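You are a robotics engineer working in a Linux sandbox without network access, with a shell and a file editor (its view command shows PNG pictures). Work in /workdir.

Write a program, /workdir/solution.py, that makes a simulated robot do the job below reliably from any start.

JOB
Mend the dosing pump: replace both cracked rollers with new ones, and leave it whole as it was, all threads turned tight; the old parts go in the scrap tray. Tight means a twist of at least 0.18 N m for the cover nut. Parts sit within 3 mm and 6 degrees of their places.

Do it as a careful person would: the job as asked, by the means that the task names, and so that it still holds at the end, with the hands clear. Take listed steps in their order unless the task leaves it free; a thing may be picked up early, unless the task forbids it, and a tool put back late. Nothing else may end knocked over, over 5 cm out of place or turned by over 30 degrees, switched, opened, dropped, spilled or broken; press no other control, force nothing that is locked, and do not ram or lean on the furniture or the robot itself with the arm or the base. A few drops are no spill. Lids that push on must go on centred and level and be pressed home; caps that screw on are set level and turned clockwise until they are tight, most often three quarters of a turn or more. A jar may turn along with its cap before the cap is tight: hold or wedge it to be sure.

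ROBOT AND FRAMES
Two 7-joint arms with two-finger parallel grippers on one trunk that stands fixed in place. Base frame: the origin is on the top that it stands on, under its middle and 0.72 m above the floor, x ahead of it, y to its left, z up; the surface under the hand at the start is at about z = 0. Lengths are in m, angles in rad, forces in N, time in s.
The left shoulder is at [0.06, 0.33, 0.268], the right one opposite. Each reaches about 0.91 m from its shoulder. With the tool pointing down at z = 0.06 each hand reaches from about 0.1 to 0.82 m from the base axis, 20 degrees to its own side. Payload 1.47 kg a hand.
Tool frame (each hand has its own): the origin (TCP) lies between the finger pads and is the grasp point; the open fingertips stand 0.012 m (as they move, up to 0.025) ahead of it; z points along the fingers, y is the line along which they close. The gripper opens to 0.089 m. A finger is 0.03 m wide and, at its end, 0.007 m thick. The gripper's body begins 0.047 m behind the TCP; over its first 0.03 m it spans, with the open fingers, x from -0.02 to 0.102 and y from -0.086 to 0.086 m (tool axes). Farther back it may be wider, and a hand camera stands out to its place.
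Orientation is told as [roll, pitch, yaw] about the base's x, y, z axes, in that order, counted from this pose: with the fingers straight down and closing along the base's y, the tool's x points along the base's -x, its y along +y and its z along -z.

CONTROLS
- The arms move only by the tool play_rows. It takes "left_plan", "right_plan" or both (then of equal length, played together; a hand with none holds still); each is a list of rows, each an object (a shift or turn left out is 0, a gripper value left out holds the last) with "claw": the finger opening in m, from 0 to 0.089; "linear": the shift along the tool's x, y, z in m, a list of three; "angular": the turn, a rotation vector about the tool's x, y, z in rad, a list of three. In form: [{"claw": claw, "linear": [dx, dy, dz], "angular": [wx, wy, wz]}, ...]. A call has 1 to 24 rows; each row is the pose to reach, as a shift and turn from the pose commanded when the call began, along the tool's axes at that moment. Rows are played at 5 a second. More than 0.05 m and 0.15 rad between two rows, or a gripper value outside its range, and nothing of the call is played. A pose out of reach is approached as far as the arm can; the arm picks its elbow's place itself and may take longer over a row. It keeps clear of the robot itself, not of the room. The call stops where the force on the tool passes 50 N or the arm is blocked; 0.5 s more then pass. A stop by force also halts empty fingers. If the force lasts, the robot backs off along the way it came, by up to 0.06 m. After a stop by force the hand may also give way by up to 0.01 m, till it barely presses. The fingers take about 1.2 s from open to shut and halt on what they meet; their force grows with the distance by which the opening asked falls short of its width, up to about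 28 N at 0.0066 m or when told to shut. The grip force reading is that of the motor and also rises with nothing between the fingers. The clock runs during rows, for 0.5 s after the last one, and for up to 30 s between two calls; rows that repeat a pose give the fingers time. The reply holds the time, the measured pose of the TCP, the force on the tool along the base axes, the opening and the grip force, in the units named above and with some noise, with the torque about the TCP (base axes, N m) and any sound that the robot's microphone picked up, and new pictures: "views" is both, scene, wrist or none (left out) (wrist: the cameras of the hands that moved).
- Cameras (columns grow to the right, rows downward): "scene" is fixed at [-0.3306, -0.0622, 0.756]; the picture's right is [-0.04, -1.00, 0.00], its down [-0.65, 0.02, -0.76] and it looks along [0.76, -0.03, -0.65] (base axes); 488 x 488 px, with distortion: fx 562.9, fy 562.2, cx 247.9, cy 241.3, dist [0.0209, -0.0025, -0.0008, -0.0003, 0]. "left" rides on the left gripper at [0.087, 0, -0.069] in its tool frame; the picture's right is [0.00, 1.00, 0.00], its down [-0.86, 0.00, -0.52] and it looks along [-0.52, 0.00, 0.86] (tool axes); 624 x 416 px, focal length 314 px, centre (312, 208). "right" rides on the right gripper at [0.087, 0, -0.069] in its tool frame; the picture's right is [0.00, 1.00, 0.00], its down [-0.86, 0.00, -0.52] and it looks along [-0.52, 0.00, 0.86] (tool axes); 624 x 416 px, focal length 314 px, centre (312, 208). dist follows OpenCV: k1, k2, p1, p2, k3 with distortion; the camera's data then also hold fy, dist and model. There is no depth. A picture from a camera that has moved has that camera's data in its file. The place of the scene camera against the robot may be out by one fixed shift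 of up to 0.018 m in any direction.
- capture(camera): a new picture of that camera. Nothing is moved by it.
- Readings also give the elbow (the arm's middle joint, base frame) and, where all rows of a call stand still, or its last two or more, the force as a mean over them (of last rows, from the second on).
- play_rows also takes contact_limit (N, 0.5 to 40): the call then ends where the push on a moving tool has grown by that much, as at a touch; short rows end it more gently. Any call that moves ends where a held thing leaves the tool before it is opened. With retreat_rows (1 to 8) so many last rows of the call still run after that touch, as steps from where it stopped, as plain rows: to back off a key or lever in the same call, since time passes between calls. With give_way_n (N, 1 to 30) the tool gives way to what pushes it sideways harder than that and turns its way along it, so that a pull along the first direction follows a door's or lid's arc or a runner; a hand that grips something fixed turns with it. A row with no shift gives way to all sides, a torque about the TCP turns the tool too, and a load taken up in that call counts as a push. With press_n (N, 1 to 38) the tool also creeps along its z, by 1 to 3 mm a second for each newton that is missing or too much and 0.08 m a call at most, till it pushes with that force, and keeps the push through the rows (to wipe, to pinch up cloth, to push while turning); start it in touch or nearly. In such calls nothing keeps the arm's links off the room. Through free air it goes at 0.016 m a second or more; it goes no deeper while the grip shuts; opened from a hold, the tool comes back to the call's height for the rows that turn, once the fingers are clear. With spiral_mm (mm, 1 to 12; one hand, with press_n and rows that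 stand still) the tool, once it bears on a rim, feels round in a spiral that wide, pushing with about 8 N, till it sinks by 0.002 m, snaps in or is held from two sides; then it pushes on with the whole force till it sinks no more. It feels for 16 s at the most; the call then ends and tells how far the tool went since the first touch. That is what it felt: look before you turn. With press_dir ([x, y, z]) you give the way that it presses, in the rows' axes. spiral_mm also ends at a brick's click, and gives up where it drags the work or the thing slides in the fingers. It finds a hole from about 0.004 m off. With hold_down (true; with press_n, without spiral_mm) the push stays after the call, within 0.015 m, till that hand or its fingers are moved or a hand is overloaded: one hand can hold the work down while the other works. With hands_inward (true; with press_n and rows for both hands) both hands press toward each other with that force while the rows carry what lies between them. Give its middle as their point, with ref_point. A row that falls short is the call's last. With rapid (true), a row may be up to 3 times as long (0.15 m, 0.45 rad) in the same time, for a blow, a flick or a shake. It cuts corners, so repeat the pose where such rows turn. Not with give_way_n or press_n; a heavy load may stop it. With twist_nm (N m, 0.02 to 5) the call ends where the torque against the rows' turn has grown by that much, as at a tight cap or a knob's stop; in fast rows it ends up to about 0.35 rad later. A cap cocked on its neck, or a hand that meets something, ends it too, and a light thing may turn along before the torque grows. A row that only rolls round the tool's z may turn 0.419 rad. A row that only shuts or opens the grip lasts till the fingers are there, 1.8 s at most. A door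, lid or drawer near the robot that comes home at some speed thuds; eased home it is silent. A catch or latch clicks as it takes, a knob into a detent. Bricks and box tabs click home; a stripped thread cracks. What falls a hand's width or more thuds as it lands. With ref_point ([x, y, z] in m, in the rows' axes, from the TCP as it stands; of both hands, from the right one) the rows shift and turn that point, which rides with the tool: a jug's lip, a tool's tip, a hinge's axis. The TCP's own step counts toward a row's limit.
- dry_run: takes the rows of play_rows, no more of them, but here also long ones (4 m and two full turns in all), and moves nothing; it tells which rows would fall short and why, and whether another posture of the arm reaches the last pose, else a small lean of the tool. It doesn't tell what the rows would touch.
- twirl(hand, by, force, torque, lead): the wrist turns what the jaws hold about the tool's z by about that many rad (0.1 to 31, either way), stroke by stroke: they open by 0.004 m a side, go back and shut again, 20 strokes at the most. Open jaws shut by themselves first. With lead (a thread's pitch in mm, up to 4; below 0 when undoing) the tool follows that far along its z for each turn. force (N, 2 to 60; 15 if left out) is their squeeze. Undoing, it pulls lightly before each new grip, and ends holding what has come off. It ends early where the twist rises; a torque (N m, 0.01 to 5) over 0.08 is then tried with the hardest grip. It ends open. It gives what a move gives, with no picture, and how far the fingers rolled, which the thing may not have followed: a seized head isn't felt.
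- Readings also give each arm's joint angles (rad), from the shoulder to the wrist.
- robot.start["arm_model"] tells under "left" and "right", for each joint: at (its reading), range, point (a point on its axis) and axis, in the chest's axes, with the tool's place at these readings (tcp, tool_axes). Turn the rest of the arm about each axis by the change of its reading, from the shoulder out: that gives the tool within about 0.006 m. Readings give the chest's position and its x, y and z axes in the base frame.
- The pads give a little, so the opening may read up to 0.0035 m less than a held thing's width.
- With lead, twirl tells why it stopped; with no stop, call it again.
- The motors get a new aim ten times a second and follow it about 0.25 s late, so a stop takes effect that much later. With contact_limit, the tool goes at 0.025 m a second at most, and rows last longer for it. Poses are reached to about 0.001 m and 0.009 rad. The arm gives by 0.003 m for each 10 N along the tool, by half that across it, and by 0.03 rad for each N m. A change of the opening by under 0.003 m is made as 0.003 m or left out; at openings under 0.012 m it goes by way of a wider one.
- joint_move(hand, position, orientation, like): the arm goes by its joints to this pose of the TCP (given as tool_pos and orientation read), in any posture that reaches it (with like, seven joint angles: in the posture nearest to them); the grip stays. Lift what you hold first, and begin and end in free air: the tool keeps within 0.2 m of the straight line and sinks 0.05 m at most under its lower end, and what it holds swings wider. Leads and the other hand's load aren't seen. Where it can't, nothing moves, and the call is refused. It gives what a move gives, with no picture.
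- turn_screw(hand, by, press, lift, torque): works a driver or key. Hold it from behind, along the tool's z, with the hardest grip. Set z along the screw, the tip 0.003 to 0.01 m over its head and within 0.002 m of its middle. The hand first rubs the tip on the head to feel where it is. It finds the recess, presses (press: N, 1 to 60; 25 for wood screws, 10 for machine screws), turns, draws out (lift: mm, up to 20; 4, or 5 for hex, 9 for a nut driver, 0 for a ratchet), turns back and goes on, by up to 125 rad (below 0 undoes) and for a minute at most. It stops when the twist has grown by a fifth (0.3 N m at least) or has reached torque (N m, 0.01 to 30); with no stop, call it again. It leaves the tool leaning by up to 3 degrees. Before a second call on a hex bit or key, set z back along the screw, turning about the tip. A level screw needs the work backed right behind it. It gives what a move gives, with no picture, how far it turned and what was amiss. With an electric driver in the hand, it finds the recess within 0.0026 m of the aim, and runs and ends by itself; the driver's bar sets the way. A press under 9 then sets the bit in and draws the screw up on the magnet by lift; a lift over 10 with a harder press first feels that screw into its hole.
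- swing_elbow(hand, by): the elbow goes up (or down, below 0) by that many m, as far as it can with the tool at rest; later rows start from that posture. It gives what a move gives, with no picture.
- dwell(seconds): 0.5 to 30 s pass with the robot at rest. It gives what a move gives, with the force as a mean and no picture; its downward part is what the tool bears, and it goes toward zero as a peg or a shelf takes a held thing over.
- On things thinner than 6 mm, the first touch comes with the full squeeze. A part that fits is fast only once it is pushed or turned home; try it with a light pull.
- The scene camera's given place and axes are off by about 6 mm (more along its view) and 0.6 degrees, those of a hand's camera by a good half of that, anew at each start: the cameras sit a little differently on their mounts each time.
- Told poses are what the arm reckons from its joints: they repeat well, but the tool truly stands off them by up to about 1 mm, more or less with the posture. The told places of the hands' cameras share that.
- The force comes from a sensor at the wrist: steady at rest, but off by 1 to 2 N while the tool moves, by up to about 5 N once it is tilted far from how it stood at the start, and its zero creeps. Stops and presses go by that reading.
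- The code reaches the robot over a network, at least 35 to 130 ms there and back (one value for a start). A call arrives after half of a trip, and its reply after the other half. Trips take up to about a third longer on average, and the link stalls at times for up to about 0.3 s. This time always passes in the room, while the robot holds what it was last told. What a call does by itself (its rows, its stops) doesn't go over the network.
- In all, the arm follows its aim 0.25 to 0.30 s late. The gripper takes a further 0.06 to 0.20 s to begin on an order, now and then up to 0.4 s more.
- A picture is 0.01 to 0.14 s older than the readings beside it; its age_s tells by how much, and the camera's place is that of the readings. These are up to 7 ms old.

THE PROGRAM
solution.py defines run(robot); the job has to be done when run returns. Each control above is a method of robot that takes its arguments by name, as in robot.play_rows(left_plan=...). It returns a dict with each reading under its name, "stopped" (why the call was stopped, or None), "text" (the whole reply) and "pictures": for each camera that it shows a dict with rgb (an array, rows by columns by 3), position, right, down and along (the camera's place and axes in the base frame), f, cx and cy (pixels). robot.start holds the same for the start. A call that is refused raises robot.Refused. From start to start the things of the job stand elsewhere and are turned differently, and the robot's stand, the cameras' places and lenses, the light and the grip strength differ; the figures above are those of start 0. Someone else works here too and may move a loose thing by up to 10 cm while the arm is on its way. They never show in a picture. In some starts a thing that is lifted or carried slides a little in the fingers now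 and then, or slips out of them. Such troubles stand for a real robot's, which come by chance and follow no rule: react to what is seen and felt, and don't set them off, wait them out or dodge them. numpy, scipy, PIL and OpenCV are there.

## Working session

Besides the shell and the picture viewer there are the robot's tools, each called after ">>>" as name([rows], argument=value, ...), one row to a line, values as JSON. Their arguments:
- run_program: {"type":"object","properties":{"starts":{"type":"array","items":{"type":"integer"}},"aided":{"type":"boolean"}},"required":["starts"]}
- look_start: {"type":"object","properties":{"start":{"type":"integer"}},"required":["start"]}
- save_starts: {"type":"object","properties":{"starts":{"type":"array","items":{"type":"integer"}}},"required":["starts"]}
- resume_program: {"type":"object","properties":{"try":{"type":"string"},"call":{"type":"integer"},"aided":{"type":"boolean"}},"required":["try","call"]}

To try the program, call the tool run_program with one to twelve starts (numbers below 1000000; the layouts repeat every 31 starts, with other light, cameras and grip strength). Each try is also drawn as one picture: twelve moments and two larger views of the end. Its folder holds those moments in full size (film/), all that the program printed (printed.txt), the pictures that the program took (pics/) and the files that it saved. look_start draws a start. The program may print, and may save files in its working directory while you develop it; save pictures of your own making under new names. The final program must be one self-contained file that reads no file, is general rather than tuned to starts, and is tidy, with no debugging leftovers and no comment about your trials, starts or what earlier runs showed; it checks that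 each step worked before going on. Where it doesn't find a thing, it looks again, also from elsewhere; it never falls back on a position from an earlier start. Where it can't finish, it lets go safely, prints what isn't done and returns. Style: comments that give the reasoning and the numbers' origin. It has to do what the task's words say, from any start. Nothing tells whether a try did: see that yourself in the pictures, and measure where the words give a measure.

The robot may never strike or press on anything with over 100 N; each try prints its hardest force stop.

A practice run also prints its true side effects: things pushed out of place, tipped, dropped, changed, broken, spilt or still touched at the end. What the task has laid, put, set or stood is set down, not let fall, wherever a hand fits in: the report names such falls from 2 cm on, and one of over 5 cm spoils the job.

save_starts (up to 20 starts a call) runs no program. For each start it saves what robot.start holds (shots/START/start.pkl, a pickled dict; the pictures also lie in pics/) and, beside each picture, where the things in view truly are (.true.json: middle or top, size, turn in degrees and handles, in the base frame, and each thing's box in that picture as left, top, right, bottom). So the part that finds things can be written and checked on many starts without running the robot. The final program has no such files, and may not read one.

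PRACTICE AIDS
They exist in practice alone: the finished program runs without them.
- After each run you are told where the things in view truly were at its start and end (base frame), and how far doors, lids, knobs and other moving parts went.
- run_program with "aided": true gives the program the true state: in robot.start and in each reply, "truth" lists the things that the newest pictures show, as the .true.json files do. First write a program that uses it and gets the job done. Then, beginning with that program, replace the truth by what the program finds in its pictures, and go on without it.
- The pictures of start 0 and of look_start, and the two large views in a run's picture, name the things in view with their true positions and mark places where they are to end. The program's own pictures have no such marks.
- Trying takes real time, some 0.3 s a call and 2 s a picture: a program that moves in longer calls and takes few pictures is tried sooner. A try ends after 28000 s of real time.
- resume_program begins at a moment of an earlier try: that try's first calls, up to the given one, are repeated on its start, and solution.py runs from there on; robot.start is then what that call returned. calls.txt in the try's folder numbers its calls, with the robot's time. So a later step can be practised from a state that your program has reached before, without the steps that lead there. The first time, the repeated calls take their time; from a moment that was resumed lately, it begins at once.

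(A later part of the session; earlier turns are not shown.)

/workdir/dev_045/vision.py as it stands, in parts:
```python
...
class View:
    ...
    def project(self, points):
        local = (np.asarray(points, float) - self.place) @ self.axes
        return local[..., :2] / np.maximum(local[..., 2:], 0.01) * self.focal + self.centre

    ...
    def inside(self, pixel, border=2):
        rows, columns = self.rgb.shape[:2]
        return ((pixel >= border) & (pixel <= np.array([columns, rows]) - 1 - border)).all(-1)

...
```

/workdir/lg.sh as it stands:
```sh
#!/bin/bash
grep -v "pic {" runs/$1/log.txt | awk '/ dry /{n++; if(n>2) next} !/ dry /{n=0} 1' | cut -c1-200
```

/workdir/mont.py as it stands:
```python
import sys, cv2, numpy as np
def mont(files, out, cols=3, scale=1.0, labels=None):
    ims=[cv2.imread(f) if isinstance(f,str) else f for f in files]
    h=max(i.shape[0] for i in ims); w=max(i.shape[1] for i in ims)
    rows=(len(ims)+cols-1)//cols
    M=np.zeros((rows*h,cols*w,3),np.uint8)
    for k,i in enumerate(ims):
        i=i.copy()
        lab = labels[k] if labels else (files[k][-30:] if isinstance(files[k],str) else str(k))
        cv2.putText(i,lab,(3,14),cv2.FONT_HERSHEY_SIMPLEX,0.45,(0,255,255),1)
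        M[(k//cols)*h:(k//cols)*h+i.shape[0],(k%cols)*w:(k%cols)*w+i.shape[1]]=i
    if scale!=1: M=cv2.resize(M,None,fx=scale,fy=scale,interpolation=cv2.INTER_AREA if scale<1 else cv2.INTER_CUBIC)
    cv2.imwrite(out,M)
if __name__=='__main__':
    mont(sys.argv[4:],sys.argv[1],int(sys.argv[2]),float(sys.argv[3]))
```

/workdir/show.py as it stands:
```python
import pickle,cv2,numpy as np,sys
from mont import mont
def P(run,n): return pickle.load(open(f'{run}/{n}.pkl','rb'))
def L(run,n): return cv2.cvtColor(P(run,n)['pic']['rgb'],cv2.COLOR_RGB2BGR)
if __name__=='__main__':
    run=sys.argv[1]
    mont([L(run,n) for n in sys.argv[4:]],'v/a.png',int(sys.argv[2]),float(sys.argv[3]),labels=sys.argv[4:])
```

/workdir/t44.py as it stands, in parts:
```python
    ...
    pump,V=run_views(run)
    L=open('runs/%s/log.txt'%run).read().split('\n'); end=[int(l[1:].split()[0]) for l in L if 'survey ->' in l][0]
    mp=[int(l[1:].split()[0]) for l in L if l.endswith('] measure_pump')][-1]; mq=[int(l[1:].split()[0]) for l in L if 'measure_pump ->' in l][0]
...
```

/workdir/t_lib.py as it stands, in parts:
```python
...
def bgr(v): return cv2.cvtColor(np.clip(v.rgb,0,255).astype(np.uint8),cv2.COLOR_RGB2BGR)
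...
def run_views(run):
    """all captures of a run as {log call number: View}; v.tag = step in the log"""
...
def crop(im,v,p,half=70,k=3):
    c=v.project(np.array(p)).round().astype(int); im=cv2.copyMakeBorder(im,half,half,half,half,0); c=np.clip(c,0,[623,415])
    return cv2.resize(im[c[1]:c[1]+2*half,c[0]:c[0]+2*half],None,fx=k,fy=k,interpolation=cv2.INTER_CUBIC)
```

```bash
cd /workdir && ./lg.sh 048_start256 | grep -v "swing_elbow\| dry \|ranked" | awk '/TESTDROP cover/{c++} c>=1' | cut -c1-180 | head -70
```

```text
[820 1599s]   TESTDROP cover z 233.2
[821 1605s]    play_rows {} test drop [] p [297.1, 162.5, 232.6] F [1.0, 0.2, 0.5] w 0.0
[821 1605s]  FAIL put_in the cover slipped out of the fingers
Trying again: the cover slipped out of the fingers
[821 1605s] search cover
[825 1614s]   approach -> ([387.0, 162.0, 300.0], 0, 0.45, 0.0, 'room', [40.0, 40.0, 40.0], 'q', [2.0, -0.5, -1.4, 1.8, -0.2, 1.7, -2.4])
[826 1614s]   suspects -> []
[833 1626s]   approach -> ([297.0, 162.0, 300.0], 0, 0.45, 0.0, 'room', [40.0, 40.0, 40.0], 'q', [1.7, -0.6, -1.0, 2.1, -0.2, 1.7, -2.2])
[834 1626s]   suspects -> [([323.0, 427.0, 67.0], (1.13))]
[837 1632s]   approach -> ([319.0, 402.0, 240.0], 80, 0, 0.0, 'room', [40.0, 40.0, 40.0], 'q', [0.4, -0.9, -0.5, 2.6, -0.4, 1.3, -1.6])
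[840 1636s]   approach -> ([347.0, 418.0, 240.0], 160, 0, 0.0, 'room', [40.0, 40.0, 40.0], 'q', [0.1, -0.6, -0.3, 2.5, -0.2, 1.2, -0.5])
[843 1640s]   approach -> ([336.0, 449.0, 240.0], -120, 0, 0.0, 'room', [40.0, 40.0, 40.0], 'q', [-0.3, -0.6, -0.1, 2.5, -0.1, 1.2, 0.7])
[844 1640s]   examine -> (3, [334.0, 475.0, 6.0], 'tilt', 15, 'merit', (1.2), 'err [-0.8, -0.4, -68.5] tilt 180 dyaw -47')
[847 1650s]   approach -> ([263.0, -0.0, 360.0], 0, 0.45, 0.0, 'room', [40.0, 40.0, 40.0], 'q', [1.3, -0.1, -0.4, 1.7, 0.3, 1.8, -2.3])
[848 1650s]   suspects -> []
[850 1653s]   approach -> ([257.0, -216.0, 360.0], 0, 0.45, 0.0, 'room', [40.0, 40.0, 40.0], 'q', [1.2, 0.7, -0.3, 0.7, 0.6, 2.0, -2.1])
[851 1653s]   suspects -> []
[853 1657s]   approach -> ([296.0, 179.0, 360.0], 0, 0.45, 0.0, 'room', [40.0, 40.0, 40.0], 'q', [1.1, -0.4, -0.6, 2.0, 0.0, 1.9, -2.5])
[854 1657s]   suspects -> [([326.0, 427.0, 67.0], (1.07)), ([325.0, 456.0, 67.0], (0.26))]
[856 1661s]   approach -> ([230.0, 0.0, 360.0], 0, 0.45, 0.0, 'room', [40.0, 40.0, 40.0], 'q', [1.3, -0.2, -0.4, 1.8, 0.3, 1.7, -2.2])
[857 1661s]   suspects -> []
[859 1664s]   approach -> ([413.0, -1.0, 360.0], 0, 0.45, 0.0, 'room', [40.0, 40.0, 40.0], 'q', [1.0, 0.4, -0.6, 1.2, 0.4, 2.0, -2.6])
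[860 1664s]   suspects -> []
[862 1666s]   approach -> ([375.0, -132.0, 360.0], 0, 0.45, 0.0, 'room', [40.0, 40.0, 40.0], 'q', [0.9, 0.8, -0.4, 0.5, 0.6, 2.2, -2.3])
[863 1666s]   suspects -> []
[865 1669s]   approach -> ([230.0, -230.0, 360.0], 0, 0.45, 0.0, 'room', [40.0, 40.0, 40.0], 'q', [1.3, 0.7, -0.4, 0.7, 0.7, 2.0, -2.0])
[866 1669s]   suspects -> []
[870 1681s]   approach -> ([315.0, 449.0, 360.0], 0, 0.45, 0.0, 'room', [40.0, 40.0, 40.0], 'q', [-0.5, -0.3, 0.1, 2.0, -0.1, 1.9, 2.8])
[871 1681s]   suspects -> [([328.0, 466.0, 67.0], (1.28))]
[873 1685s]   approach -> ([304.0, 474.0, 240.0], -20, 0, 0.0, 'room', [40.0, 40.0, 40.0], 'q', [-0.4, -0.7, -0.1, 2.6, -0.1, 1.2, 2.3])
[876 1688s]   approach -> ([332.0, 491.0, 240.0], -100, 0, 0.0, 'room', [40.0, 40.0, 40.0], 'q', [-0.1, -0.6, -0.4, 2.5, -0.2, 1.2, 1.1])
[879 1692s]   approach -> ([353.0, 466.0, 240.0], -180, 0, 0.0, 'room', [40.0, 40.0, 40.0], 'q', [0.3, -0.6, -0.6, 2.5, -0.4, 1.2, -0.1])
[880 1692s]   examine -> (3, [336.0, 474.0, 5.0], 'tilt', 0, 'merit', (1.23), 'err [0.6, -0.7, -68.6] tilt 180 dyaw -47')
[880 1692s]   search -> ('bench', [335.6, 474.2, 75.5])
[880 1692s] pick_up cover
[883 1699s]   approach -> ([336.0, 474.0, 88.0], -87, 0.0, 0.0, 'room', [40.0, 40.0, 40.0], 'q', [-0.1, -0.4, -0.4, 2.7, -0.2, 0.8, 1.3])
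[884 1699s]   seen recognise [1.1, 3.0, 0.0] 0.4 err [0.6, -0.8, 1.5] tilt 180 dyaw -1
[884 1699s]   recognise -> (False, [335.6, 474.2, 75.5], 'err [0.6, -0.8, 1.5] tilt 180 dyaw -1')
[884 1699s] search cover
[887 1705s]   approach -> ([426.0, 474.0, 300.0], 0, 0.45, 0.0, 'room', [40.0, 40.0, 40.0], 'q', [-0.3, 0.1, 0.0, 1.7, -0.1, 1.8, 2.9])
[888 1705s]   suspects -> [([341.0, 471.0, 67.0], (1.59))]
[890 1709s]   approach -> ([318.0, 480.0, 240.0], -20, 0, 0.0, 'room', [40.0, 40.0, 40.0], 'q', [-0.3, -0.6, -0.2, 2.6, -0.1, 1.2, 2.4])
[893 1712s]   approach -> ([346.0, 496.0, 240.0], -100, 0, 0.0, 'room', [40.0, 40.0, 40.0], 'q', [-0.0, -0.5, -0.4, 2.5, -0.2, 1.2, 1.1])
[896 1716s]   approach -> ([367.0, 471.0, 240.0], -180, 0, 0.0, 'room', [40.0, 40.0, 40.0], 'q', [0.3, -0.6, -0.7, 2.4, -0.4, 1.2, -0.1])
[897 1716s]   examine -> (3, [338.0, 474.0, 7.0], 'tilt', 21, 'merit', (1.15), 'err [3.2, -0.5, -67.4] tilt 180 dyaw -1')
[900 1724s]   approach -> ([336.0, 474.0, 300.0], 0, 0.45, 0.0, 'room', [40.0, 40.0, 40.0], 'q', [-0.4, -0.2, 0.1, 2.0, -0.1, 1.7, 2.8])
[901 1724s]   suspects -> [([329.0, 475.0, 67.0], (1.58))]
[905 1737s]   approach -> ([263.0, -0.0, 360.0], 0, 0.45, 0.0, 'room', [40.0, 40.0, 40.0], 'q', [2.6, -0.8, -1.2, 1.8, -0.3, 1.8, -1.7])
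[906 1737s]   suspects -> []
[906 1737s]   search -> ('astray', [338.2, 474.5, 88.1])
[906 1737s] gather cover
[911 1750s]   approach -> ([330.0, 474.0, 110.0], -87, (0.01), (0.36), 'room', [40.0, 40.0, 40.0], 'q', [-0.3, -0.9, -0.4, 3.0, -0.2, 0.6, 1.2])
[912 1753s]   lower -> (0.5, 'F', [1.2, 0.0, 0.1])
[915 1757s]  FAIL gather the fingers closed to 0.0 mm, which is not the cover
Trying again: the fingers closed to 0.0 mm, which is not the cover
[915 1757s] search cover
[918 1763s]   approach -> ([426.0, 474.0, 300.0], 0, 0.45, 0.0, 'room', [40.0, 40.0, 40.0], 'q', [-0.6, 0.1, 0.3, 1.7, -0.1, 1.8, 2.9])
[919 1763s]   suspects -> [([342.0, 476.0, 67.0], (1.58))]
[921 1767s]   approach -> ([318.0, 484.0, 240.0], -20, 0, 0.0, 'room', [40.0, 40.0, 40.0], 'q', [-0.6, -0.6, 0.1, 2.5, 0.0, 1.2, 2.2])
[924 1770s]   approach -> ([346.0, 501.0, 240.0], -100, 0, 0.0, 'room', [40.0, 40.0, 40.0], 'q', [-0.3, -0.5, -0.2, 2.5, -0.1, 1.2, 0.9])
[927 1774s]   approach -> ([367.0, 476.0, 240.0], -180, 0, 0.0, 'room', [40.0, 40.0, 40.0], 'q', [-0.0, -0.5, -0.4, 2.4, -0.2, 1.2, -0.3])
[928 1774s]   examine -> (3, [335.0, 474.0, 6.0], 'tilt', 6, 'merit', (1.05), 'err [0.2, -0.8, -68.2] tilt 180 dyaw -1')
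[931 1782s]   approach -> ([336.0, 474.0, 300.0], 0, 0.45, 0.0, 'room', [40.0, 40.0, 40.0], 'q', [-0.8, -0.2, 0.4, 2.0, -0.1, 1.7, 2.7])
[932 1782s]   suspects -> [([330.0, 470.0, 67.0], (1.6))]
[936 1795s]   approach -> ([263.0, -0.0, 360.0], 0, 0.45, 0.0, 'room', [40.0, 40.0, 40.0], 'q', [2.3, -0.4, -1.3, 1.8, -0.0, 1.7, -2.0])
[937 1795s]   suspects -> [([323.0, 402.0, 67.0], (0.71))]
[940 1799s]   approach -> ([257.0, -216.0, 360.0], 0, 0.45, 0.0, 'room', [40.0, 40.0, 40.0], 'q', [1.3, 0.8, -0.9, 0.6, 1.0, 2.1, -2.1])
[941 1799s]   suspects -> []
[941 1799s]   search -> ('astray', [335.2, 474.2, 73.4])
[941 1799s] gather cover
```

```bash
cd /workdir && ./lg.sh 048_start323 | grep -v "swing_elbow\| dry \|ranked" | awk '/TESTDROP cover/{c++} c>=2' | cut -c1-180 | head -60
```

```text
[138 274s]   TESTDROP cover z 235.5
[139 281s]    play_rows {'contact_limit': 15} test drop [] p [293.4, -156.2, 235.7] F [0.1, 0.2, -0.4] w 0.0
[139 281s]  FAIL gather the cover slipped out of the fingers
Trying again: the cover slipped out of the fingers
[139 281s] search cover
[143 289s]   approach -> ([383.0, -156.0, 300.0], 0, 0.45, 0.0, 'room', [40.0, 40.0, 40.0], 'q', [0.7, 0.8, 0.4, 0.8, 0.1, 1.9, -2.1])
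[144 289s]   suspects -> [([483.0, -187.0, 67.0], (1.26))]
[146 293s]   approach -> ([457.0, -187.0, 240.0], 0, 0, 0.0, 'room', [40.0, 40.0, 40.0], 'q', [0.8, 0.7, 0.3, 1.0, -0.2, 1.4, -2.1])
[150 301s]   approach -> ([502.0, -171.0, 240.0], -140, 0, 0.0, 'room', [40.0, 40.0, 40.0], 'q', [1.0, 0.8, -0.3, 0.9, 0.3, 1.5, 1.4])
[151 301s]   examine -> (2, [508.0, -203.0, 5.0], 'tilt', 63, 'merit', (1.03), 'err [3.9, 1.1, -85.9] tilt 167 dyaw 83')
[154 311s]   approach -> ([293.0, -156.0, 300.0], 0, 0.45, 0.0, 'room', [40.0, 40.0, 40.0], 'q', [0.9, 0.4, 0.1, 1.3, 0.3, 1.7, -2.2])
[155 311s]   suspects -> [([470.0, -189.0, 67.0], (1.36))]
[157 314s]   approach -> ([262.0, 0.0, 360.0], 0, 0.45, 0.0, 'room', [40.0, 40.0, 40.0], 'q', [0.7, -0.1, 0.1, 1.8, 0.3, 1.8, -2.3])
[158 314s]   suspects -> []
[160 317s]   approach -> ([257.0, -217.0, 360.0], 0, 0.45, 0.0, 'room', [40.0, 40.0, 40.0], 'q', [1.0, 0.7, 0.1, 0.7, 0.3, 1.9, -1.9])
[161 317s]   suspects -> [([472.0, -212.0, 67.0], (1.1))]
[163 321s]   approach -> ([447.0, -212.0, 240.0], 0, 0, 0.0, 'room', [40.0, 40.0, 40.0], 'q', [1.0, 0.8, -0.0, 0.9, 0.0, 1.5, -2.2])
[167 330s]   approach -> ([484.0, -190.0, 240.0], -120, 0, 0.0, 'room', [40.0, 40.0, 40.0], 'q', [1.1, 0.9, -0.6, 0.8, 0.4, 1.6, 1.8])
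[168 330s]   examine -> (2, [507.0, -203.0, 5.0], 'tilt', 10, 'merit', (1.24), 'err [2.8, 1.1, -86.1] tilt 167 dyaw 83')
[168 330s]   search -> ('astray', [506.8, -202.9, 79.1])
[168 330s] gather cover
[168 330s]  FAIL gather no grip on the cover has room
[168 330s] make_room cover
[168 330s] pick_up nut
[171 340s]   approach -> ([390.0, -151.0, 31.0], 150, 0.0, 0.0, 'room', [2.0, 40.0, 40.0], 'q', [1.3, 0.6, -0.4, 1.7, 0.3, 0.9, 0.2])
[172 340s]   recognise -> (True, [406.7, -167.4, 21.0], 'err [-1.3, -0.4, -1.0] tilt 0 dyaw 52')
[174 346s]   approach -> ([395.0, -165.0, 34.0], 170, 0.5, 0.0, 'room', [3.0, 40.0, 40.0], 'q', [1.8, 0.6, -0.8, 2.1, -0.1, 0.3, 1.1])
[175 346s]   recognise -> (True, [407.0, -167.4, 21.0], 'err [-1.0, -0.4, -1.0] tilt 0 dyaw 52')
[177 349s]   lower -> (-0.2, 'F', [-0.2, 0.8, 0.2])
[178 349s]   seen shows [-0.3, -0.1, 0.0] 0.69 err [-1.0, -0.4, -1.0] tilt 0 dyaw 52
[179 351s]   close_on -> ([4.4, 0.0, 17.0], 'err [-1.0, -0.4, -1.0] tilt 0 dyaw 52', 0.0257)
[180 352s] lay_aside nut
[180 352s]   free_spots -> [([390.0, -100.0], 0), ([320.0, -15.0], 0), ([290.0, 5.0], 0)]
[183 360s]   approach -> ([311.0, -7.0, 31.0], 140, 0.5, 0.0, 'room', [30.0, 40.0, 40.0], 'q', [1.2, 0.1, -0.4, 2.5, -2.0, 0.0, 2.1])
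[184 362s]    play_rows {'contact_limit': 3} stopped in row 6 (left hand): the force on the tool changed by as much as w [] p [307.3, -4.0, 33.4] F [-0.3, 1.1, 1.4] w 0.0257
[184 362s]   lower -> (18.6, 'F', [-0.3, 1.1, 1.4])
[186 364s] gather cover
[186 364s]  FAIL gather no grip on the cover has room
[186 364s] make_room cover
[186 364s]  FAIL make_room nothing loose is in the way of the cover
[186 364s] prise_out cover
[186 364s]   tight_grips -> ((0.012), (0.02), 15, [4.0, 4.0, 4.0, 4.0, 4.0])
[190 398s]   approach -> ([508.0, -193.0, 94.0], -77, (-0.35), (-0.19), 'room', [40.0, 10.0, 40.0], 'q', [1.0, 0.7, -0.4, 1.4, 0.8, 1.0, 2.1])
[191 400s]   lower -> (-0.8, 'F', [0.0, 0.5, 0.2])
[194 404s]  FAIL prise_out the fingers closed to 0.0 mm, which is not the cover
Trying again: the fingers closed to 0.0 mm, which is not the cover
[194 404s] search cover
[200 423s]   approach -> ([383.0, -156.0, 300.0], 0, 0.45, 0.0, 'room', [40.0, 40.0, 40.0], 'q', [1.0, 0.8, -0.3, 0.7, 0.6, 2.0, -2.3])
[201 423s]   suspects -> [([482.0, -188.0, 67.0], (1.21))]
[203 426s]   approach -> ([457.0, -188.0, 240.0], 0, 0, 0.0, 'room', [40.0, 40.0, 40.0], 'q', [1.2, 0.7, -0.5, 1.0, 0.3, 1.5, -2.4])
[207 435s]   approach -> ([501.0, -172.0, 240.0], -140, 0, 0.0, 'room', [40.0, 40.0, 40.0], 'q', [1.2, 1.0, -1.0, 0.8, 0.7, 1.6, 1.3])
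[208 435s]   examine -> (2, [511.0, -203.0, 6.0], 'tilt', 28, 'merit', (1.25), 'err [7.0, 1.4, -85.4] tilt 167 dyaw 83')
[212 446s]   approach -> ([293.0, -156.0, 300.0], 0, 0.45, 0.0, 'room', [40.0, 40.0, 40.0], 'q', [0.8, 0.4, 0.2, 1.3, 0.3, 1.7, -2.2])
[213 446s]   suspects -> [([470.0, -189.0, 67.0], (0.91))]
[215 449s]   approach -> ([262.0, 0.0, 360.0], 0, 0.45, 0.0, 'room', [40.0, 40.0, 40.0], 'q', [0.7, -0.1, 0.1, 1.8, 0.3, 1.8, -2.3])
[216 449s]   suspects -> []
[216 449s]   search -> ('astray', [511.0, -202.6, 93.7])
[216 449s] gather cover
[220 458s]   approach -> ([500.0, -205.0, 114.0], 99, (-0.01), (-0.49), 'room', [40.0, 31.0, 40.0], 'q', [1.0, 0.7, 0.1, 1.4, -0.6, 1.0, -0.0])
[221 460s]   lower -> (-0.5, 'F', [-0.1, 0.4, 0.4])
```

```bash
cd /workdir && ls runs | wc -l; for f in runs/0*/log.txt; do awk -v f=$f '/TESTDROP/{td=NR} /^\[.*FAIL.*slipped/{ if (NR-td>4 && NR-last>3) {match(p,/p \[[^]]*\]/); print f, $4, $5,$6,$7, substr(p,RSTART,RLENGTH)}; last=NR } {p=$0}' $f; done | while read f rest; do echo "$f $rest $(grep -c 'pump is mended' $f)"; done | sed 's/runs\///; s/\/log.txt//'; echo; for f in runs/0*/log.txt; do echo $f | sed 's/.*start//; s/\/.*//'; done | sort -un | wc -l
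```

```text
161
022_start109 put_in the cover slipped p [330.2, -380.3, 235.8] 1
022_start122 lay_aside the nut slipped p [286.4, -255.4, 54.8] 0
023_start135 take_out the cover slipped p [261.8, -250.7, 182.8] 0
026_start160 lay_aside the cover slipped p [312.5, -456.9, 238.9] 0
026_start168 lay_aside the nut slipped p [120.7, -147.7, 186.9] 0
026_start169 fetch the new roller 0
027_start207 lay_aside the nut slipped p [159.6, 5.1, 129.6] 0
028_start218 lay_aside the new roller p [312.9, -156.6, 155.2] 0
028_start221 lay_aside the nut slipped p [346.4, 48.7, 183.2] 1
028_start238 lay_aside the new roller p [279.3, -56.2, 220.4] 0
028_start238 fetch the new roller 0
028_start246 lay_aside the nut slipped p [161.3, -88.8, 167.4] 1
028_start246 pick_up the rotor cap p [248.3, -266.1, 50.0] 1
031_start251 lay_aside the nut slipped p [362.1, -47.9, 183.0] 0
044_start218 take_out the cover slipped p [162.3, -99.7, 164.6] 0
044_start302 put_in the nut slipped p [363.3, -432.3, 177.7] 1
048_start321 lay_aside the nut slipped p [366.9, -14.2, 81.4] 1

101
```

```bash
cd /workdir && ./lg.sh 048_start325 | grep -v "swing_elbow\| dry \|ranked" | awk '/TESTDROP/{c++} c>=1' | grep -v "approach ->" | cut -c1-170 | head -40; cat > t45.py <<'E'
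from t_lib import *
pump,V=run_views('048_start325')
P=np.array([.19,-.294,.012])
ks=[k for k in V if k>60 and V[k].inside(V[k].project(P),20)][:16]
print(ks)
ims=[crop(bgr(V[n]),V[n],P,55,2) for n in ks]
ims+= [np.zeros_like(ims[0])]*(16-len(ims))
cv2.imwrite('v/a.png',np.vstack([np.hstack(ims[:8]),np.hstack(ims[8:])]))
E
python3 t45.py
```

```text
[107 216s]   TESTDROP nut z 182.5
[108 223s]    play_rows {} test drop [] p [238.8, -128.6, 182.0] F [-0.7, 0.0, -0.2] w 0.0
[108 223s]  FAIL lay_aside the nut slipped out of the fingers
Trying again: the nut slipped out of the fingers
[108 223s] search nut
[113 233s]   suspects -> [([199.0, -216.0, 118.0], (1.33)), ([200.0, -178.0, 118.0], (1.25)), ([248.0, -159.0, 118.0], (0.95)), ([80.0, 15.0, 10.0], (0.9))]
[122 249s]   examine -> (3, [200.0, -218.0, 122.0], 'tilt', 79, 'merit', (0.49), 'err [10.4, 76.0, 100.4] tilt 180 dyaw -14')
[131 259s]   examine -> (3, [200.0, -179.0, 105.0], 'tilt', 38, 'merit', (0.69), 'err [10.3, 115.3, 82.7] tilt 180 dyaw -14')
[140 270s]   examine -> (3, [240.0, -166.0, 119.0], 'tilt', 99, 'merit', (0.38), 'err [-104.8, 69.0, 97.1] tilt 0 dyaw 30')
[144 278s]   suspects -> [([56.0, -165.0, 10.0], (1.16)), ([185.0, -220.0, 118.0], (1.04)), ([185.0, -186.0, 118.0], (0.96)), ([54.0, -164.0, 10.0], (0.92))]
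[169 304s]   examine -> (3, [49.0, -168.0, -7.0], 'tilt', 30, 'merit', (0.89), 'err [-141.1, 125.7, -29.4] tilt 180 dyaw -14')
[191 314s]   examine -> (3, [193.0, -286.0, 63.0], 'tilt', 89, 'merit', (0.65), 'err [2.7, 8.4, 41.4] tilt 180 dyaw -14')
[252 331s]   examine -> (2, [-10.0, -301.0, 8.0], 'tilt', 84, 'merit', (0.96), 'err [-200.1, -6.8, -13.7] tilt 180 dyaw -14')
[255 341s]   suspects -> [([55.0, -162.0, 10.0], (1.19)), ([128.0, -143.0, 41.0], (1.09)), ([183.0, -179.0, 118.0], (0.95)), ([185.0, -151.0, 118.0], (0.91))]
[264 365s]   examine -> (3, [129.0, -137.0, 33.0], 'tilt', 87, 'merit', (0.7), 'err [-60.7, 157.2, 10.7] tilt 180 dyaw -14')
[273 376s]   examine -> (3, [195.0, -163.0, 115.0], 'tilt', 53, 'merit', (0.56), 'err [5.4, 131.0, 92.9] tilt 180 dyaw -14')
[282 389s]   examine -> (3, [224.0, -181.0, 131.0], 'tilt', 47, 'merit', (0.61), 'err [33.9, 112.7, 108.7] tilt 180 dyaw -14')
[285 394s]   suspects -> [([193.0, -295.0, 10.0], (1.12)), ([57.0, -169.0, 10.0], (1.08)), ([187.0, -226.0, 118.0], (0.92)), ([189.0, -180.0, 118.0], (0.92))]
[303 423s]   examine -> (3, [192.0, -296.0, 20.0], 'tilt', 74, 'merit', (0.85), 'err [2.4, -2.2, -1.5] tilt 180 dyaw -14')
[330 428s]    play_rows {'contact_limit': 15} None ['left hand out of reach, approached as far as the arm can: row 1 (row 1: the arm would meet the other arm; short by 0.
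[358 434s]   examine -> (3, [137.0, -336.0, 16.0], 'tilt', 102, 'merit', (0.84), 'err [-53.3, -42.2, -6.0] tilt 180 dyaw -14')
[361 443s]   suspects -> [([53.0, -160.0, 10.0], (1.15)), ([195.0, -168.0, 118.0], (0.98)), ([188.0, -146.0, 118.0], (0.95)), ([239.0, -163.0, 118.0], (0.95))]
[370 468s]   examine -> (3, [194.0, -126.0, 99.0], 'tilt', 89, 'merit', (0.26), 'err [4.5, 168.5, 77.3] tilt 180 dyaw -14')
[374 476s]   suspects -> [([55.0, -163.0, 10.0], (1.24)), ([128.0, -142.0, 41.0], (1.02)), ([53.0, -163.0, 10.0], (0.96)), ([235.0, -153.0, 118.0], (0.9))]
[386 504s]   examine -> (3, [204.0, -90.0, 114.0], 'tilt', 56, 'merit', (0.38), 'err [-141.3, 145.0, 91.9] tilt 0 dyaw 30')
[445 522s]   examine -> (4, [-3.0, -292.0, 27.0], 'tilt', 15, 'merit', (0.9), 'err [-193.0, 2.4, 4.9] tilt 180 dyaw -14')
[469 522s]   examine -> (3, [137.0, -338.0, 13.0], 'tilt', 95, 'merit', (0.86), 'err [-53.3, -44.4, -8.5] tilt 180 dyaw -14')
[472 538s]   suspects -> [([202.0, -176.0, 118.0], (1.15)), ([208.0, -156.0, 118.0], (1.06)), ([180.0, -268.0, 118.0], (0.96)), ([78.0, 19.0, 10.0], (0.92))]
[481 558s]   examine -> (3, [221.0, -158.0, 131.0], 'tilt', 93, 'merit', (0.36), 'err [31.4, 136.0, 108.6] tilt 180 dyaw -14')
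[484 565s]   examine -> (4, [77.0, 14.0, 12.0], 'tilt', 114, 'merit', (0.51), 'err [-113.2, 307.7, -9.8] tilt 180 dyaw -14')
[495 582s]   examine -> (3, [210.0, -112.0, 39.0], 'tilt', 87, 'merit', (0.57), 'err [-135.2, 122.9, 16.6] tilt 0 dyaw 30')
[499 594s]   suspects -> [([57.0, -165.0, 10.0], (1.47)), ([200.0, -225.0, 118.0], (1.28)), ([202.0, -170.0, 118.0], (1.2)), ([55.0, -167.0, 10.0], (1.17))]
[509 615s]   examine -> (3, [193.0, -293.0, 20.0], 'tilt', 53, 'merit', (0.87), 'err [2.5, 0.9, -1.8] tilt 180 dyaw -14')
[532 652s]   examine -> (3, [52.0, -31.0, 14.0], 'tilt', 88, 'merit', (0.42), 'err [-138.3, 263.2, -8.4] tilt 180 dyaw -14')
[550 666s]   examine -> (4, [103.0, -270.0, 2.0], 'tilt', 48, 'merit', (0.57), 'err [-86.9, 23.7, -20.5] tilt 180 dyaw -14')
[563 679s]   suspects -> [([57.0, -169.0, 10.0], (1.09)), ([196.0, -294.0, 10.0], (1.03)), ([190.0, -180.0, 118.0], (1.0)), ([131.0, -146.0, 41.0], (0.91))]
[572 700s]   examine -> (3, [238.0, -219.0, 107.0], 'tilt', 87, 'merit', (0.57), 'err [48.3, 75.3, 85.4] tilt 180 dyaw -14')
[576 709s]   suspects -> [([502.0, 111.0, 10.0], (0.47)), ([109.0, 212.0, 10.0], (0.4)), ([207.0, 202.0, 10.0], (0.39)), ([195.0, 201.0, 10.0], (0.37))]
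[576 709s]  FAIL search the nut is not to be seen
Trying again: the nut is not to be seen
[113, 116, 119, 122, 125, 131, 134, 140, 144, 169, 191, 196, 255, 258, 264, 267]
```

View /workdir/v/a.png

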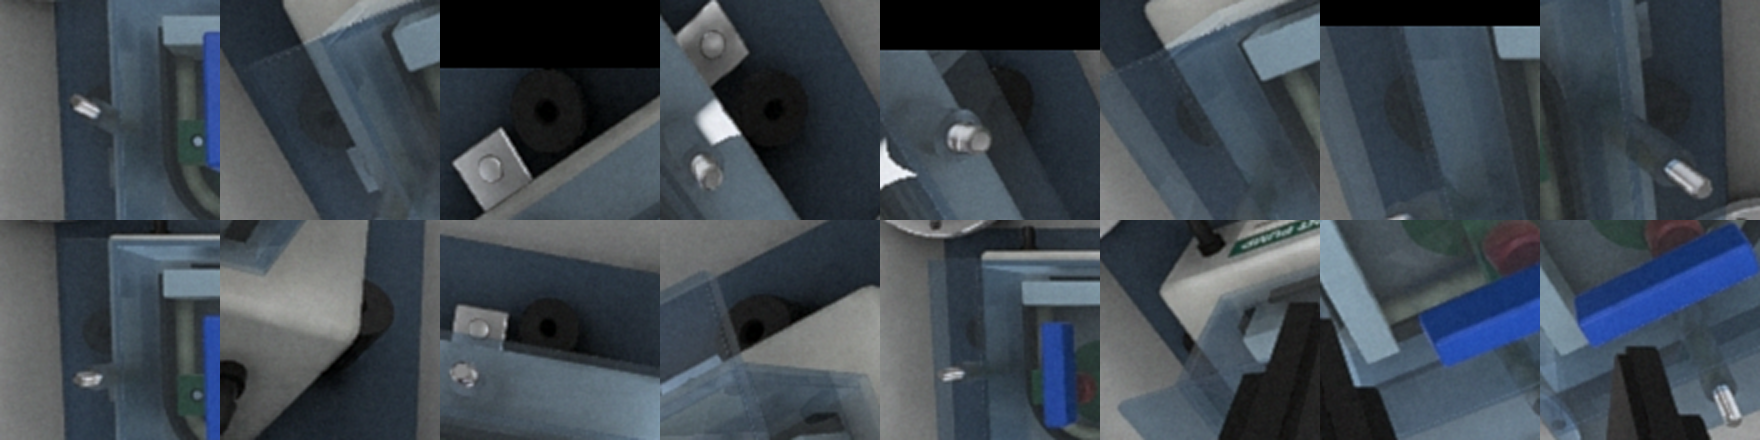

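```bash
cd /workdir && ./lg.sh 048_start321 | grep -v "swing_elbow\| dry \|ranked" | awk '/TESTDROP/{c++} c>=1' | grep -v "approach ->\|seen \|lower ->\|roll ->\|free_spots\|play_rows" | cut -c1-150 | head -90
```

```text
[106 215s]   TESTDROP nut z 182.5
[107 223s]  FAIL lay_aside the nut slipped out of the fingers
Trying again: the nut slipped out of the fingers
[107 223s] search nut
[113 235s]   suspects -> [([181.0, -194.0, 41.0], (1.0)), ([235.0, -274.0, 118.0], (0.79)), ([246.0, -273.0, 118.0], (0.77)), ([60.0, -264.0, 10.0], (
[125 254s]   examine -> (3, [176.0, -194.0, 47.0], 'tilt', 79, 'merit', (0.79), 'err [13.2, 49.8, 22.4] tilt 166 dyaw -36')
[134 268s]   examine -> (3, [249.0, -268.0, 97.0], 'tilt', 19, 'merit', (0.64), 'err [85.6, -24.3, 71.9] tilt 166 dyaw -36')
[161 274s]   examine -> (2, [63.0, -266.0, 12.0], 'tilt', 27, 'merit', (0.63), 'err [-99.6, -22.2, -12.9] tilt 166 dyaw -36')
[164 287s]   suspects -> [([225.0, -248.0, 118.0], (0.96)), ([180.0, -195.0, 41.0], (0.87)), ([45.0, -261.0, 10.0], (0.83)), ([252.0, -209.0, 118.0], 
[173 305s]   examine -> (3, [221.0, -250.0, 120.0], 'tilt', 79, 'merit', (0.56), 'err [57.7, -6.0, 95.4] tilt 166 dyaw -36')
[182 316s]   examine -> (3, [240.0, -223.0, 100.0], 'tilt', 28, 'merit', (0.59), 'err [76.7, 21.1, 74.9] tilt 166 dyaw -36')
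[203 327s]   examine -> (2, [59.0, 11.0, 3.0], 'tilt', 67, 'merit', (0.58), 'err [-229.6, 76.5, -18.7] tilt 0 dyaw 26')
[206 336s]   suspects -> [([181.0, -192.0, 40.0], (0.99)), ([25.0, -273.0, 87.0], (0.88)), ([229.0, -263.0, 118.0], (0.86)), ([231.0, -232.0, 118.0], 
[236 353s]   examine -> (4, [-4.0, -297.0, 25.0], 'tilt', 87, 'merit', (0.84), 'err [-166.9, -53.1, -0.1] tilt 166 dyaw -36')
[266 363s]   examine -> (4, [-10.0, -300.0, 12.0], 'tilt', 19, 'merit', (0.78), 'err [-173.1, -56.5, -13.2] tilt 166 dyaw -36')
[269 376s]   examine -> (4, [161.0, -244.0, 12.0], 'tilt', 176, 'merit', (0.62), 'err [-2.0, 0.1, -13.3] tilt 166 dyaw -36')
[274 391s]    joint_move [-0.126, -0.419, 0.829, 1.698, 0.311, 1.724, -0.297]
[277 396s]   suspects -> [([235.0, -275.0, 118.0], (1.12)), ([236.0, -225.0, 118.0], (1.01)), ([179.0, -198.0, 41.0], (0.9)), ([60.0, 11.0, 10.0], (0.
[287 417s]   examine -> (3, [242.0, -227.0, 111.0], 'tilt', 91, 'merit', (0.61), 'err [78.8, 17.4, 86.2] tilt 166 dyaw -36')
[296 428s]   examine -> (3, [273.0, -232.0, 128.0], 'tilt', 85, 'merit', (0.54), 'err [109.8, 11.7, 103.0] tilt 166 dyaw -36')
[299 434s]   suspects -> [([290.0, -201.0, 118.0], (1.12)), ([234.0, -210.0, 118.0], (0.99)), ([288.0, -216.0, 118.0], (0.94)), ([177.0, -193.0, 35.0]
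[308 462s]   examine -> (3, [282.0, -183.0, 145.0], 'tilt', 87, 'merit', (0.29), 'err [-6.6, -117.0, 122.7] tilt 0 dyaw 26')
[319 484s]   examine -> (3, [272.0, -162.0, 4.0], 'tilt', 78, 'merit', (0.72), 'err [-16.6, -95.8, -18.0] tilt 0 dyaw 26')
[329 502s]   examine -> (3, [201.0, 2.0, 21.0], 'tilt', 99, 'merit', (0.46), 'err [-88.2, 67.5, -0.9] tilt 0 dyaw 26')
[332 508s]   suspects -> [([241.0, -217.0, 118.0], (1.1)), ([180.0, -192.0, 27.0], (1.07)), ([282.0, -229.0, 118.0], (1.06)), ([227.0, -264.0, 118.0],
[362 525s]   examine -> (4, [18.0, -283.0, 8.0], 'tilt', 51, 'merit', (0.5), 'err [-145.1, -38.9, -17.3] tilt 166 dyaw -36')
[387 537s]   examine -> (4, [85.0, -266.0, 8.0], 'tilt', 28, 'merit', (0.57), 'err [-78.2, -21.9, -17.3] tilt 166 dyaw -36')
[390 551s]   suspects -> [([256.0, -222.0, 118.0], (1.11)), ([206.0, -213.0, 118.0], (0.98)), ([128.0, -356.0, 10.0], (0.86)), ([252.0, -264.0, 118.0]
[400 571s]   examine -> (3, [163.0, -244.0, 10.0], 'tilt', 165, 'merit', (1.11), 'err [-0.4, 0.4, -14.7] tilt 166 dyaw -36')
[403 578s]   examine -> (4, [128.0, -355.0, 18.0], 'tilt', 168, 'merit', (0.55), 'err [-34.9, -111.2, -6.6] tilt 166 dyaw -36')
[403 578s]   search -> ('astray', [162.6, -243.6, 12.0])
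[403 578s] gather nut
[453 606s]  FAIL gather no grip on the nut has room
[453 606s] make_room nut
[453 606s]  FAIL make_room nothing loose is in the way of the nut
[453 606s] prise_out nut
[453 606s]   tight_grips -> ((0.026), (0.034), 15, [4.0, 4.0, 4.0, 4.0, 4.0])
[578 606s]  FAIL prise_out no grip on the nut has room
[578 606s] fetch nut
[582 677s] park
[583 682s]   park -> ('left', [330.4, 598.1, 430.7], [0.424, -0.494, -0.838, 1.717, -0.367, 1.759, 0.361])
[584 686s]    joint_move [-0.754, -0.274, -0.026, 1.742, -0.005, 1.676, 0.002]
[584 686s] gather nut
[584 686s]  FAIL gather no grip on the nut has room
[584 686s] make_room nut
[584 686s]  FAIL make_room nothing loose is in the way of the nut
[584 686s] prise_out nut
[584 686s]   tight_grips -> ((0.026), (0.034), 3, [3.1, 3.0, 2.9])
[692 718s]  FAIL prise_out no grip on the nut has room
[697 753s] park
[699 761s]    joint_move [2.115, 0.281, -2.951, 1.74, 0.054, 1.677, -0.054]
[699 761s]   park -> ('right', [328.4, -598.2, 430.4], [2.115, 0.281, -2.951, 1.74, 0.054, 1.677, -0.054])
[700 762s]  FAIL fetch the fingers cannot get at the nut
Trying again: the fingers cannot get at the nut
[700 762s] gather nut
[774 797s]  FAIL gather no grip on the nut has room
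[774 797s] make_room nut
[774 797s]  FAIL make_room nothing loose is in the way of the nut
[774 797s] prise_out nut
[774 797s]   tight_grips -> ((0.026), (0.031), 15, [2.5, 2.5, 2.5, 2.5, 2.5])
[780 843s]   close_on -> ([-13.7, 0.0, 33.3], 'err [1.8, 1.0, -21.7] tilt 166 dyaw -36', 0.0255)
[782 848s] lay_aside nut
[789 865s] search nut
[793 876s]   suspects -> [([365.0, -10.0, 10.0], (1.75)), ([307.0, -232.0, 118.0], (0.98)), ([266.0, -215.0, 118.0], (0.83)), ([457.0, 88.0, 10.0], (0
[802 892s]   examine -> (3, [366.0, -11.0, 15.0], 'tilt', 89, 'merit', (1.72), 'err [0.2, 0.0, -13.8] tilt 87 dyaw 5')
[802 892s]   search -> ('astray', [366.2, -11.0, 15.2])
[802 892s] gather nut
[807 902s]   close_on -> ([8.8, 0.0, 15.7], 'err [2.1, -8.8, -13.7] tilt 87 dyaw 5', 0.0255)
[809 906s] lay_aside nut
[811 909s]  FAIL lay_aside the nut slipped out of the fingers
Trying again: the nut slipped out of the fingers
[811 909s] search nut
[815 916s]   suspects -> [([383.0, 1.0, 10.0], (1.78)), ([383.0, 1.0, 10.0], (1.78)), ([306.0, -230.0, 118.0], (0.88)), ([548.0, 25.0, 10.0], (0.85))]
[824 933s]   examine -> (3, [384.0, 1.0, 11.0], 'tilt', 2, 'merit', (1.79), 'err [-0.4, -0.1, -11.1] tilt 0 dyaw -35')
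[824 933s]   search -> ('bench', [383.4, 0.7, 19.5])
[824 933s] take_out cover
[829 943s]   close_on -> ([-0.4, -0.0, 12.3], 'err [-0.0, 0.2, 0.0] tilt 0 dyaw 0', 0.012)
[830 947s] lay_aside cover
[835 958s] take_out rotor cap
[840 968s]   close_on -> ([-0.2, -0.0, 12.8], 'err [-0.0, 0.3, 0.0] tilt 0 dyaw 0', 0.0177)
[841 970s] lay_aside rotor cap
[846 980s] take_out rotor bar
[851 988s]   close_on -> ([0.6, -0.0, 16.7], 'err [-0.0, 0.3, 0.0] tilt 0 dyaw 0', 0.0201)
[852 990s] lay_aside rotor bar
[857 1003s] take_out cracked roller
[861 1012s]   close_on -> ([0.2, -0.0, 13.7], 'err [-0.2, -0.2, 0.0] tilt 0 dyaw 0', 0.018)
[862 1015s] scrap cracked roller
[870 1025s] take_out cracked roller
[874 1032s]   close_on -> ([0.5, -0.1, 11.2], 'err [0.1, -0.2, 0.0] tilt 0 dyaw 0', 0.018)
[875 1035s] scrap cracked roller
```

```bash
cd /workdir && ./lg.sh 048_start308 | grep -v "swing_elbow\| dry \|ranked" | awk '/TESTDROP new/{c++} c>=1' | grep -v "approach ->\|seen \|lower ->\|roll ->\|free_spots" | cut -c1-150 | awk '/TESTDROP/{c++} c>=2' | head -30
```

```text
[467 887s]   TESTDROP new roller z 116.0
[468 890s]    play_rows {} test drop [] p [26.8, 82.3, 175.5] F [-0.1, 0.8, 0.1] w 0.0
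[468 890s]  FAIL put_in the new roller slipped out of the fingers
Trying again: the new roller slipped out of the fingers
[468 890s] search new roller
[473 898s]   suspects -> [([168.0, -50.0, 24.0], (1.6)), ([143.0, -188.0, 82.0], (0.95)), ([115.0, -118.0, 87.0], (0.86)), ([57.0, -31.0, 13.0], (0.76
[483 926s]   examine -> (3, [173.0, -58.0, 9.0], 'tilt', 79, 'merit', (1.0), 'err [1.0, 72.2, -67.9] tilt 0 dyaw 57')
[499 943s]   examine -> (3, [136.0, -211.0, 71.0], 'tilt', 85, 'merit', (0.63), 'err [-36.3, -81.2, -5.8] tilt 0 dyaw 57')
[511 959s]   examine -> (3, [114.0, -123.0, 74.0], 'tilt', 88, 'merit', (0.78), 'err [-58.1, 7.2, -3.4] tilt 0 dyaw 57')
[516 968s]   suspects -> [([167.0, -51.0, 24.0], (1.62)), ([114.0, -117.0, 87.0], (0.93)), ([57.0, -32.0, 13.0], (0.8)), ([18.0, 280.0, 92.0], (0.7))]
[533 1002s]   examine -> (2, [55.0, -43.0, -1.0], 'tilt', 73, 'merit', (0.74), 'err [47.4, -136.5, -25.5] tilt 0 dyaw -1')
[574 1038s]   examine -> (2, [13.0, 284.0, 92.0], 'tilt', 76, 'merit', (0.71), 'err [4.6, 189.5, 68.5] tilt 0 dyaw -1')
[577 1044s]   suspects -> [([167.0, -59.0, 24.0], (1.44)), ([-39.0, 330.0, 13.0], (0.96)), ([141.0, -131.0, 63.0], (0.75)), ([115.0, 295.0, 92.0], (0.
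[604 1086s] REFUSED joint_move it found no way there; nothing moved
[615 1089s] REFUSED joint_move it found no way there; nothing moved
[622 1089s]   examine -> (2, [-20.0, 319.0, 31.0], 'tilt', 90, 'merit', (1.15), 'err [-28.0, 224.9, 7.4] tilt 0 dyaw -1')
[623 1089s] REFUSED joint_move it found no way there; nothing moved
[627 1094s] REFUSED joint_move it found no way there; nothing moved
[635 1102s] REFUSED joint_move it found no way there; nothing moved
[643 1120s]    joint_move [-0.157, -0.422, 0.85, 1.689, 0.318, 1.735, -0.307]
[647 1127s]   examine -> (3, [139.0, -138.0, 51.0], 'tilt', 88, 'merit', (0.76), 'err [-33.0, -7.8, -25.9] tilt 0 dyaw 57')
[652 1139s]    joint_move [-0.126, -0.415, 0.831, 1.693, 0.307, 1.728, -0.291]
[655 1144s]   suspects -> [([59.0, 60.0, 13.0], (1.05)), ([102.0, 95.0, 20.0], (0.88)), ([-51.0, -29.0, 13.0], (0.87)), ([140.0, -135.0, 63.0], (0.5))
[659 1156s]   examine -> (4, [53.0, 56.0, 9.0], 'tilt', 64, 'merit', (0.59), 'err [45.3, -37.7, -14.6] tilt 0 dyaw -1')
[670 1173s]   examine -> (3, [102.0, 101.0, 17.0], 'tilt', 84, 'merit', (0.42), 'err [94.1, 7.3, -7.1] tilt 0 dyaw -1')
[690 1191s] REFUSED joint_move it found no way there; nothing moved
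[704 1194s] REFUSED joint_move it found no way there; nothing moved
[711 1194s]   examine -> (2, [-5.0, -63.0, 77.0], 'tilt', 23, 'merit', (0.48), 'err [-12.6, -156.7, 53.1] tilt 0 dyaw -1')
[712 1194s] REFUSED joint_move it found no way there; nothing moved
[719 1199s] REFUSED joint_move it found no way there; nothing moved
```

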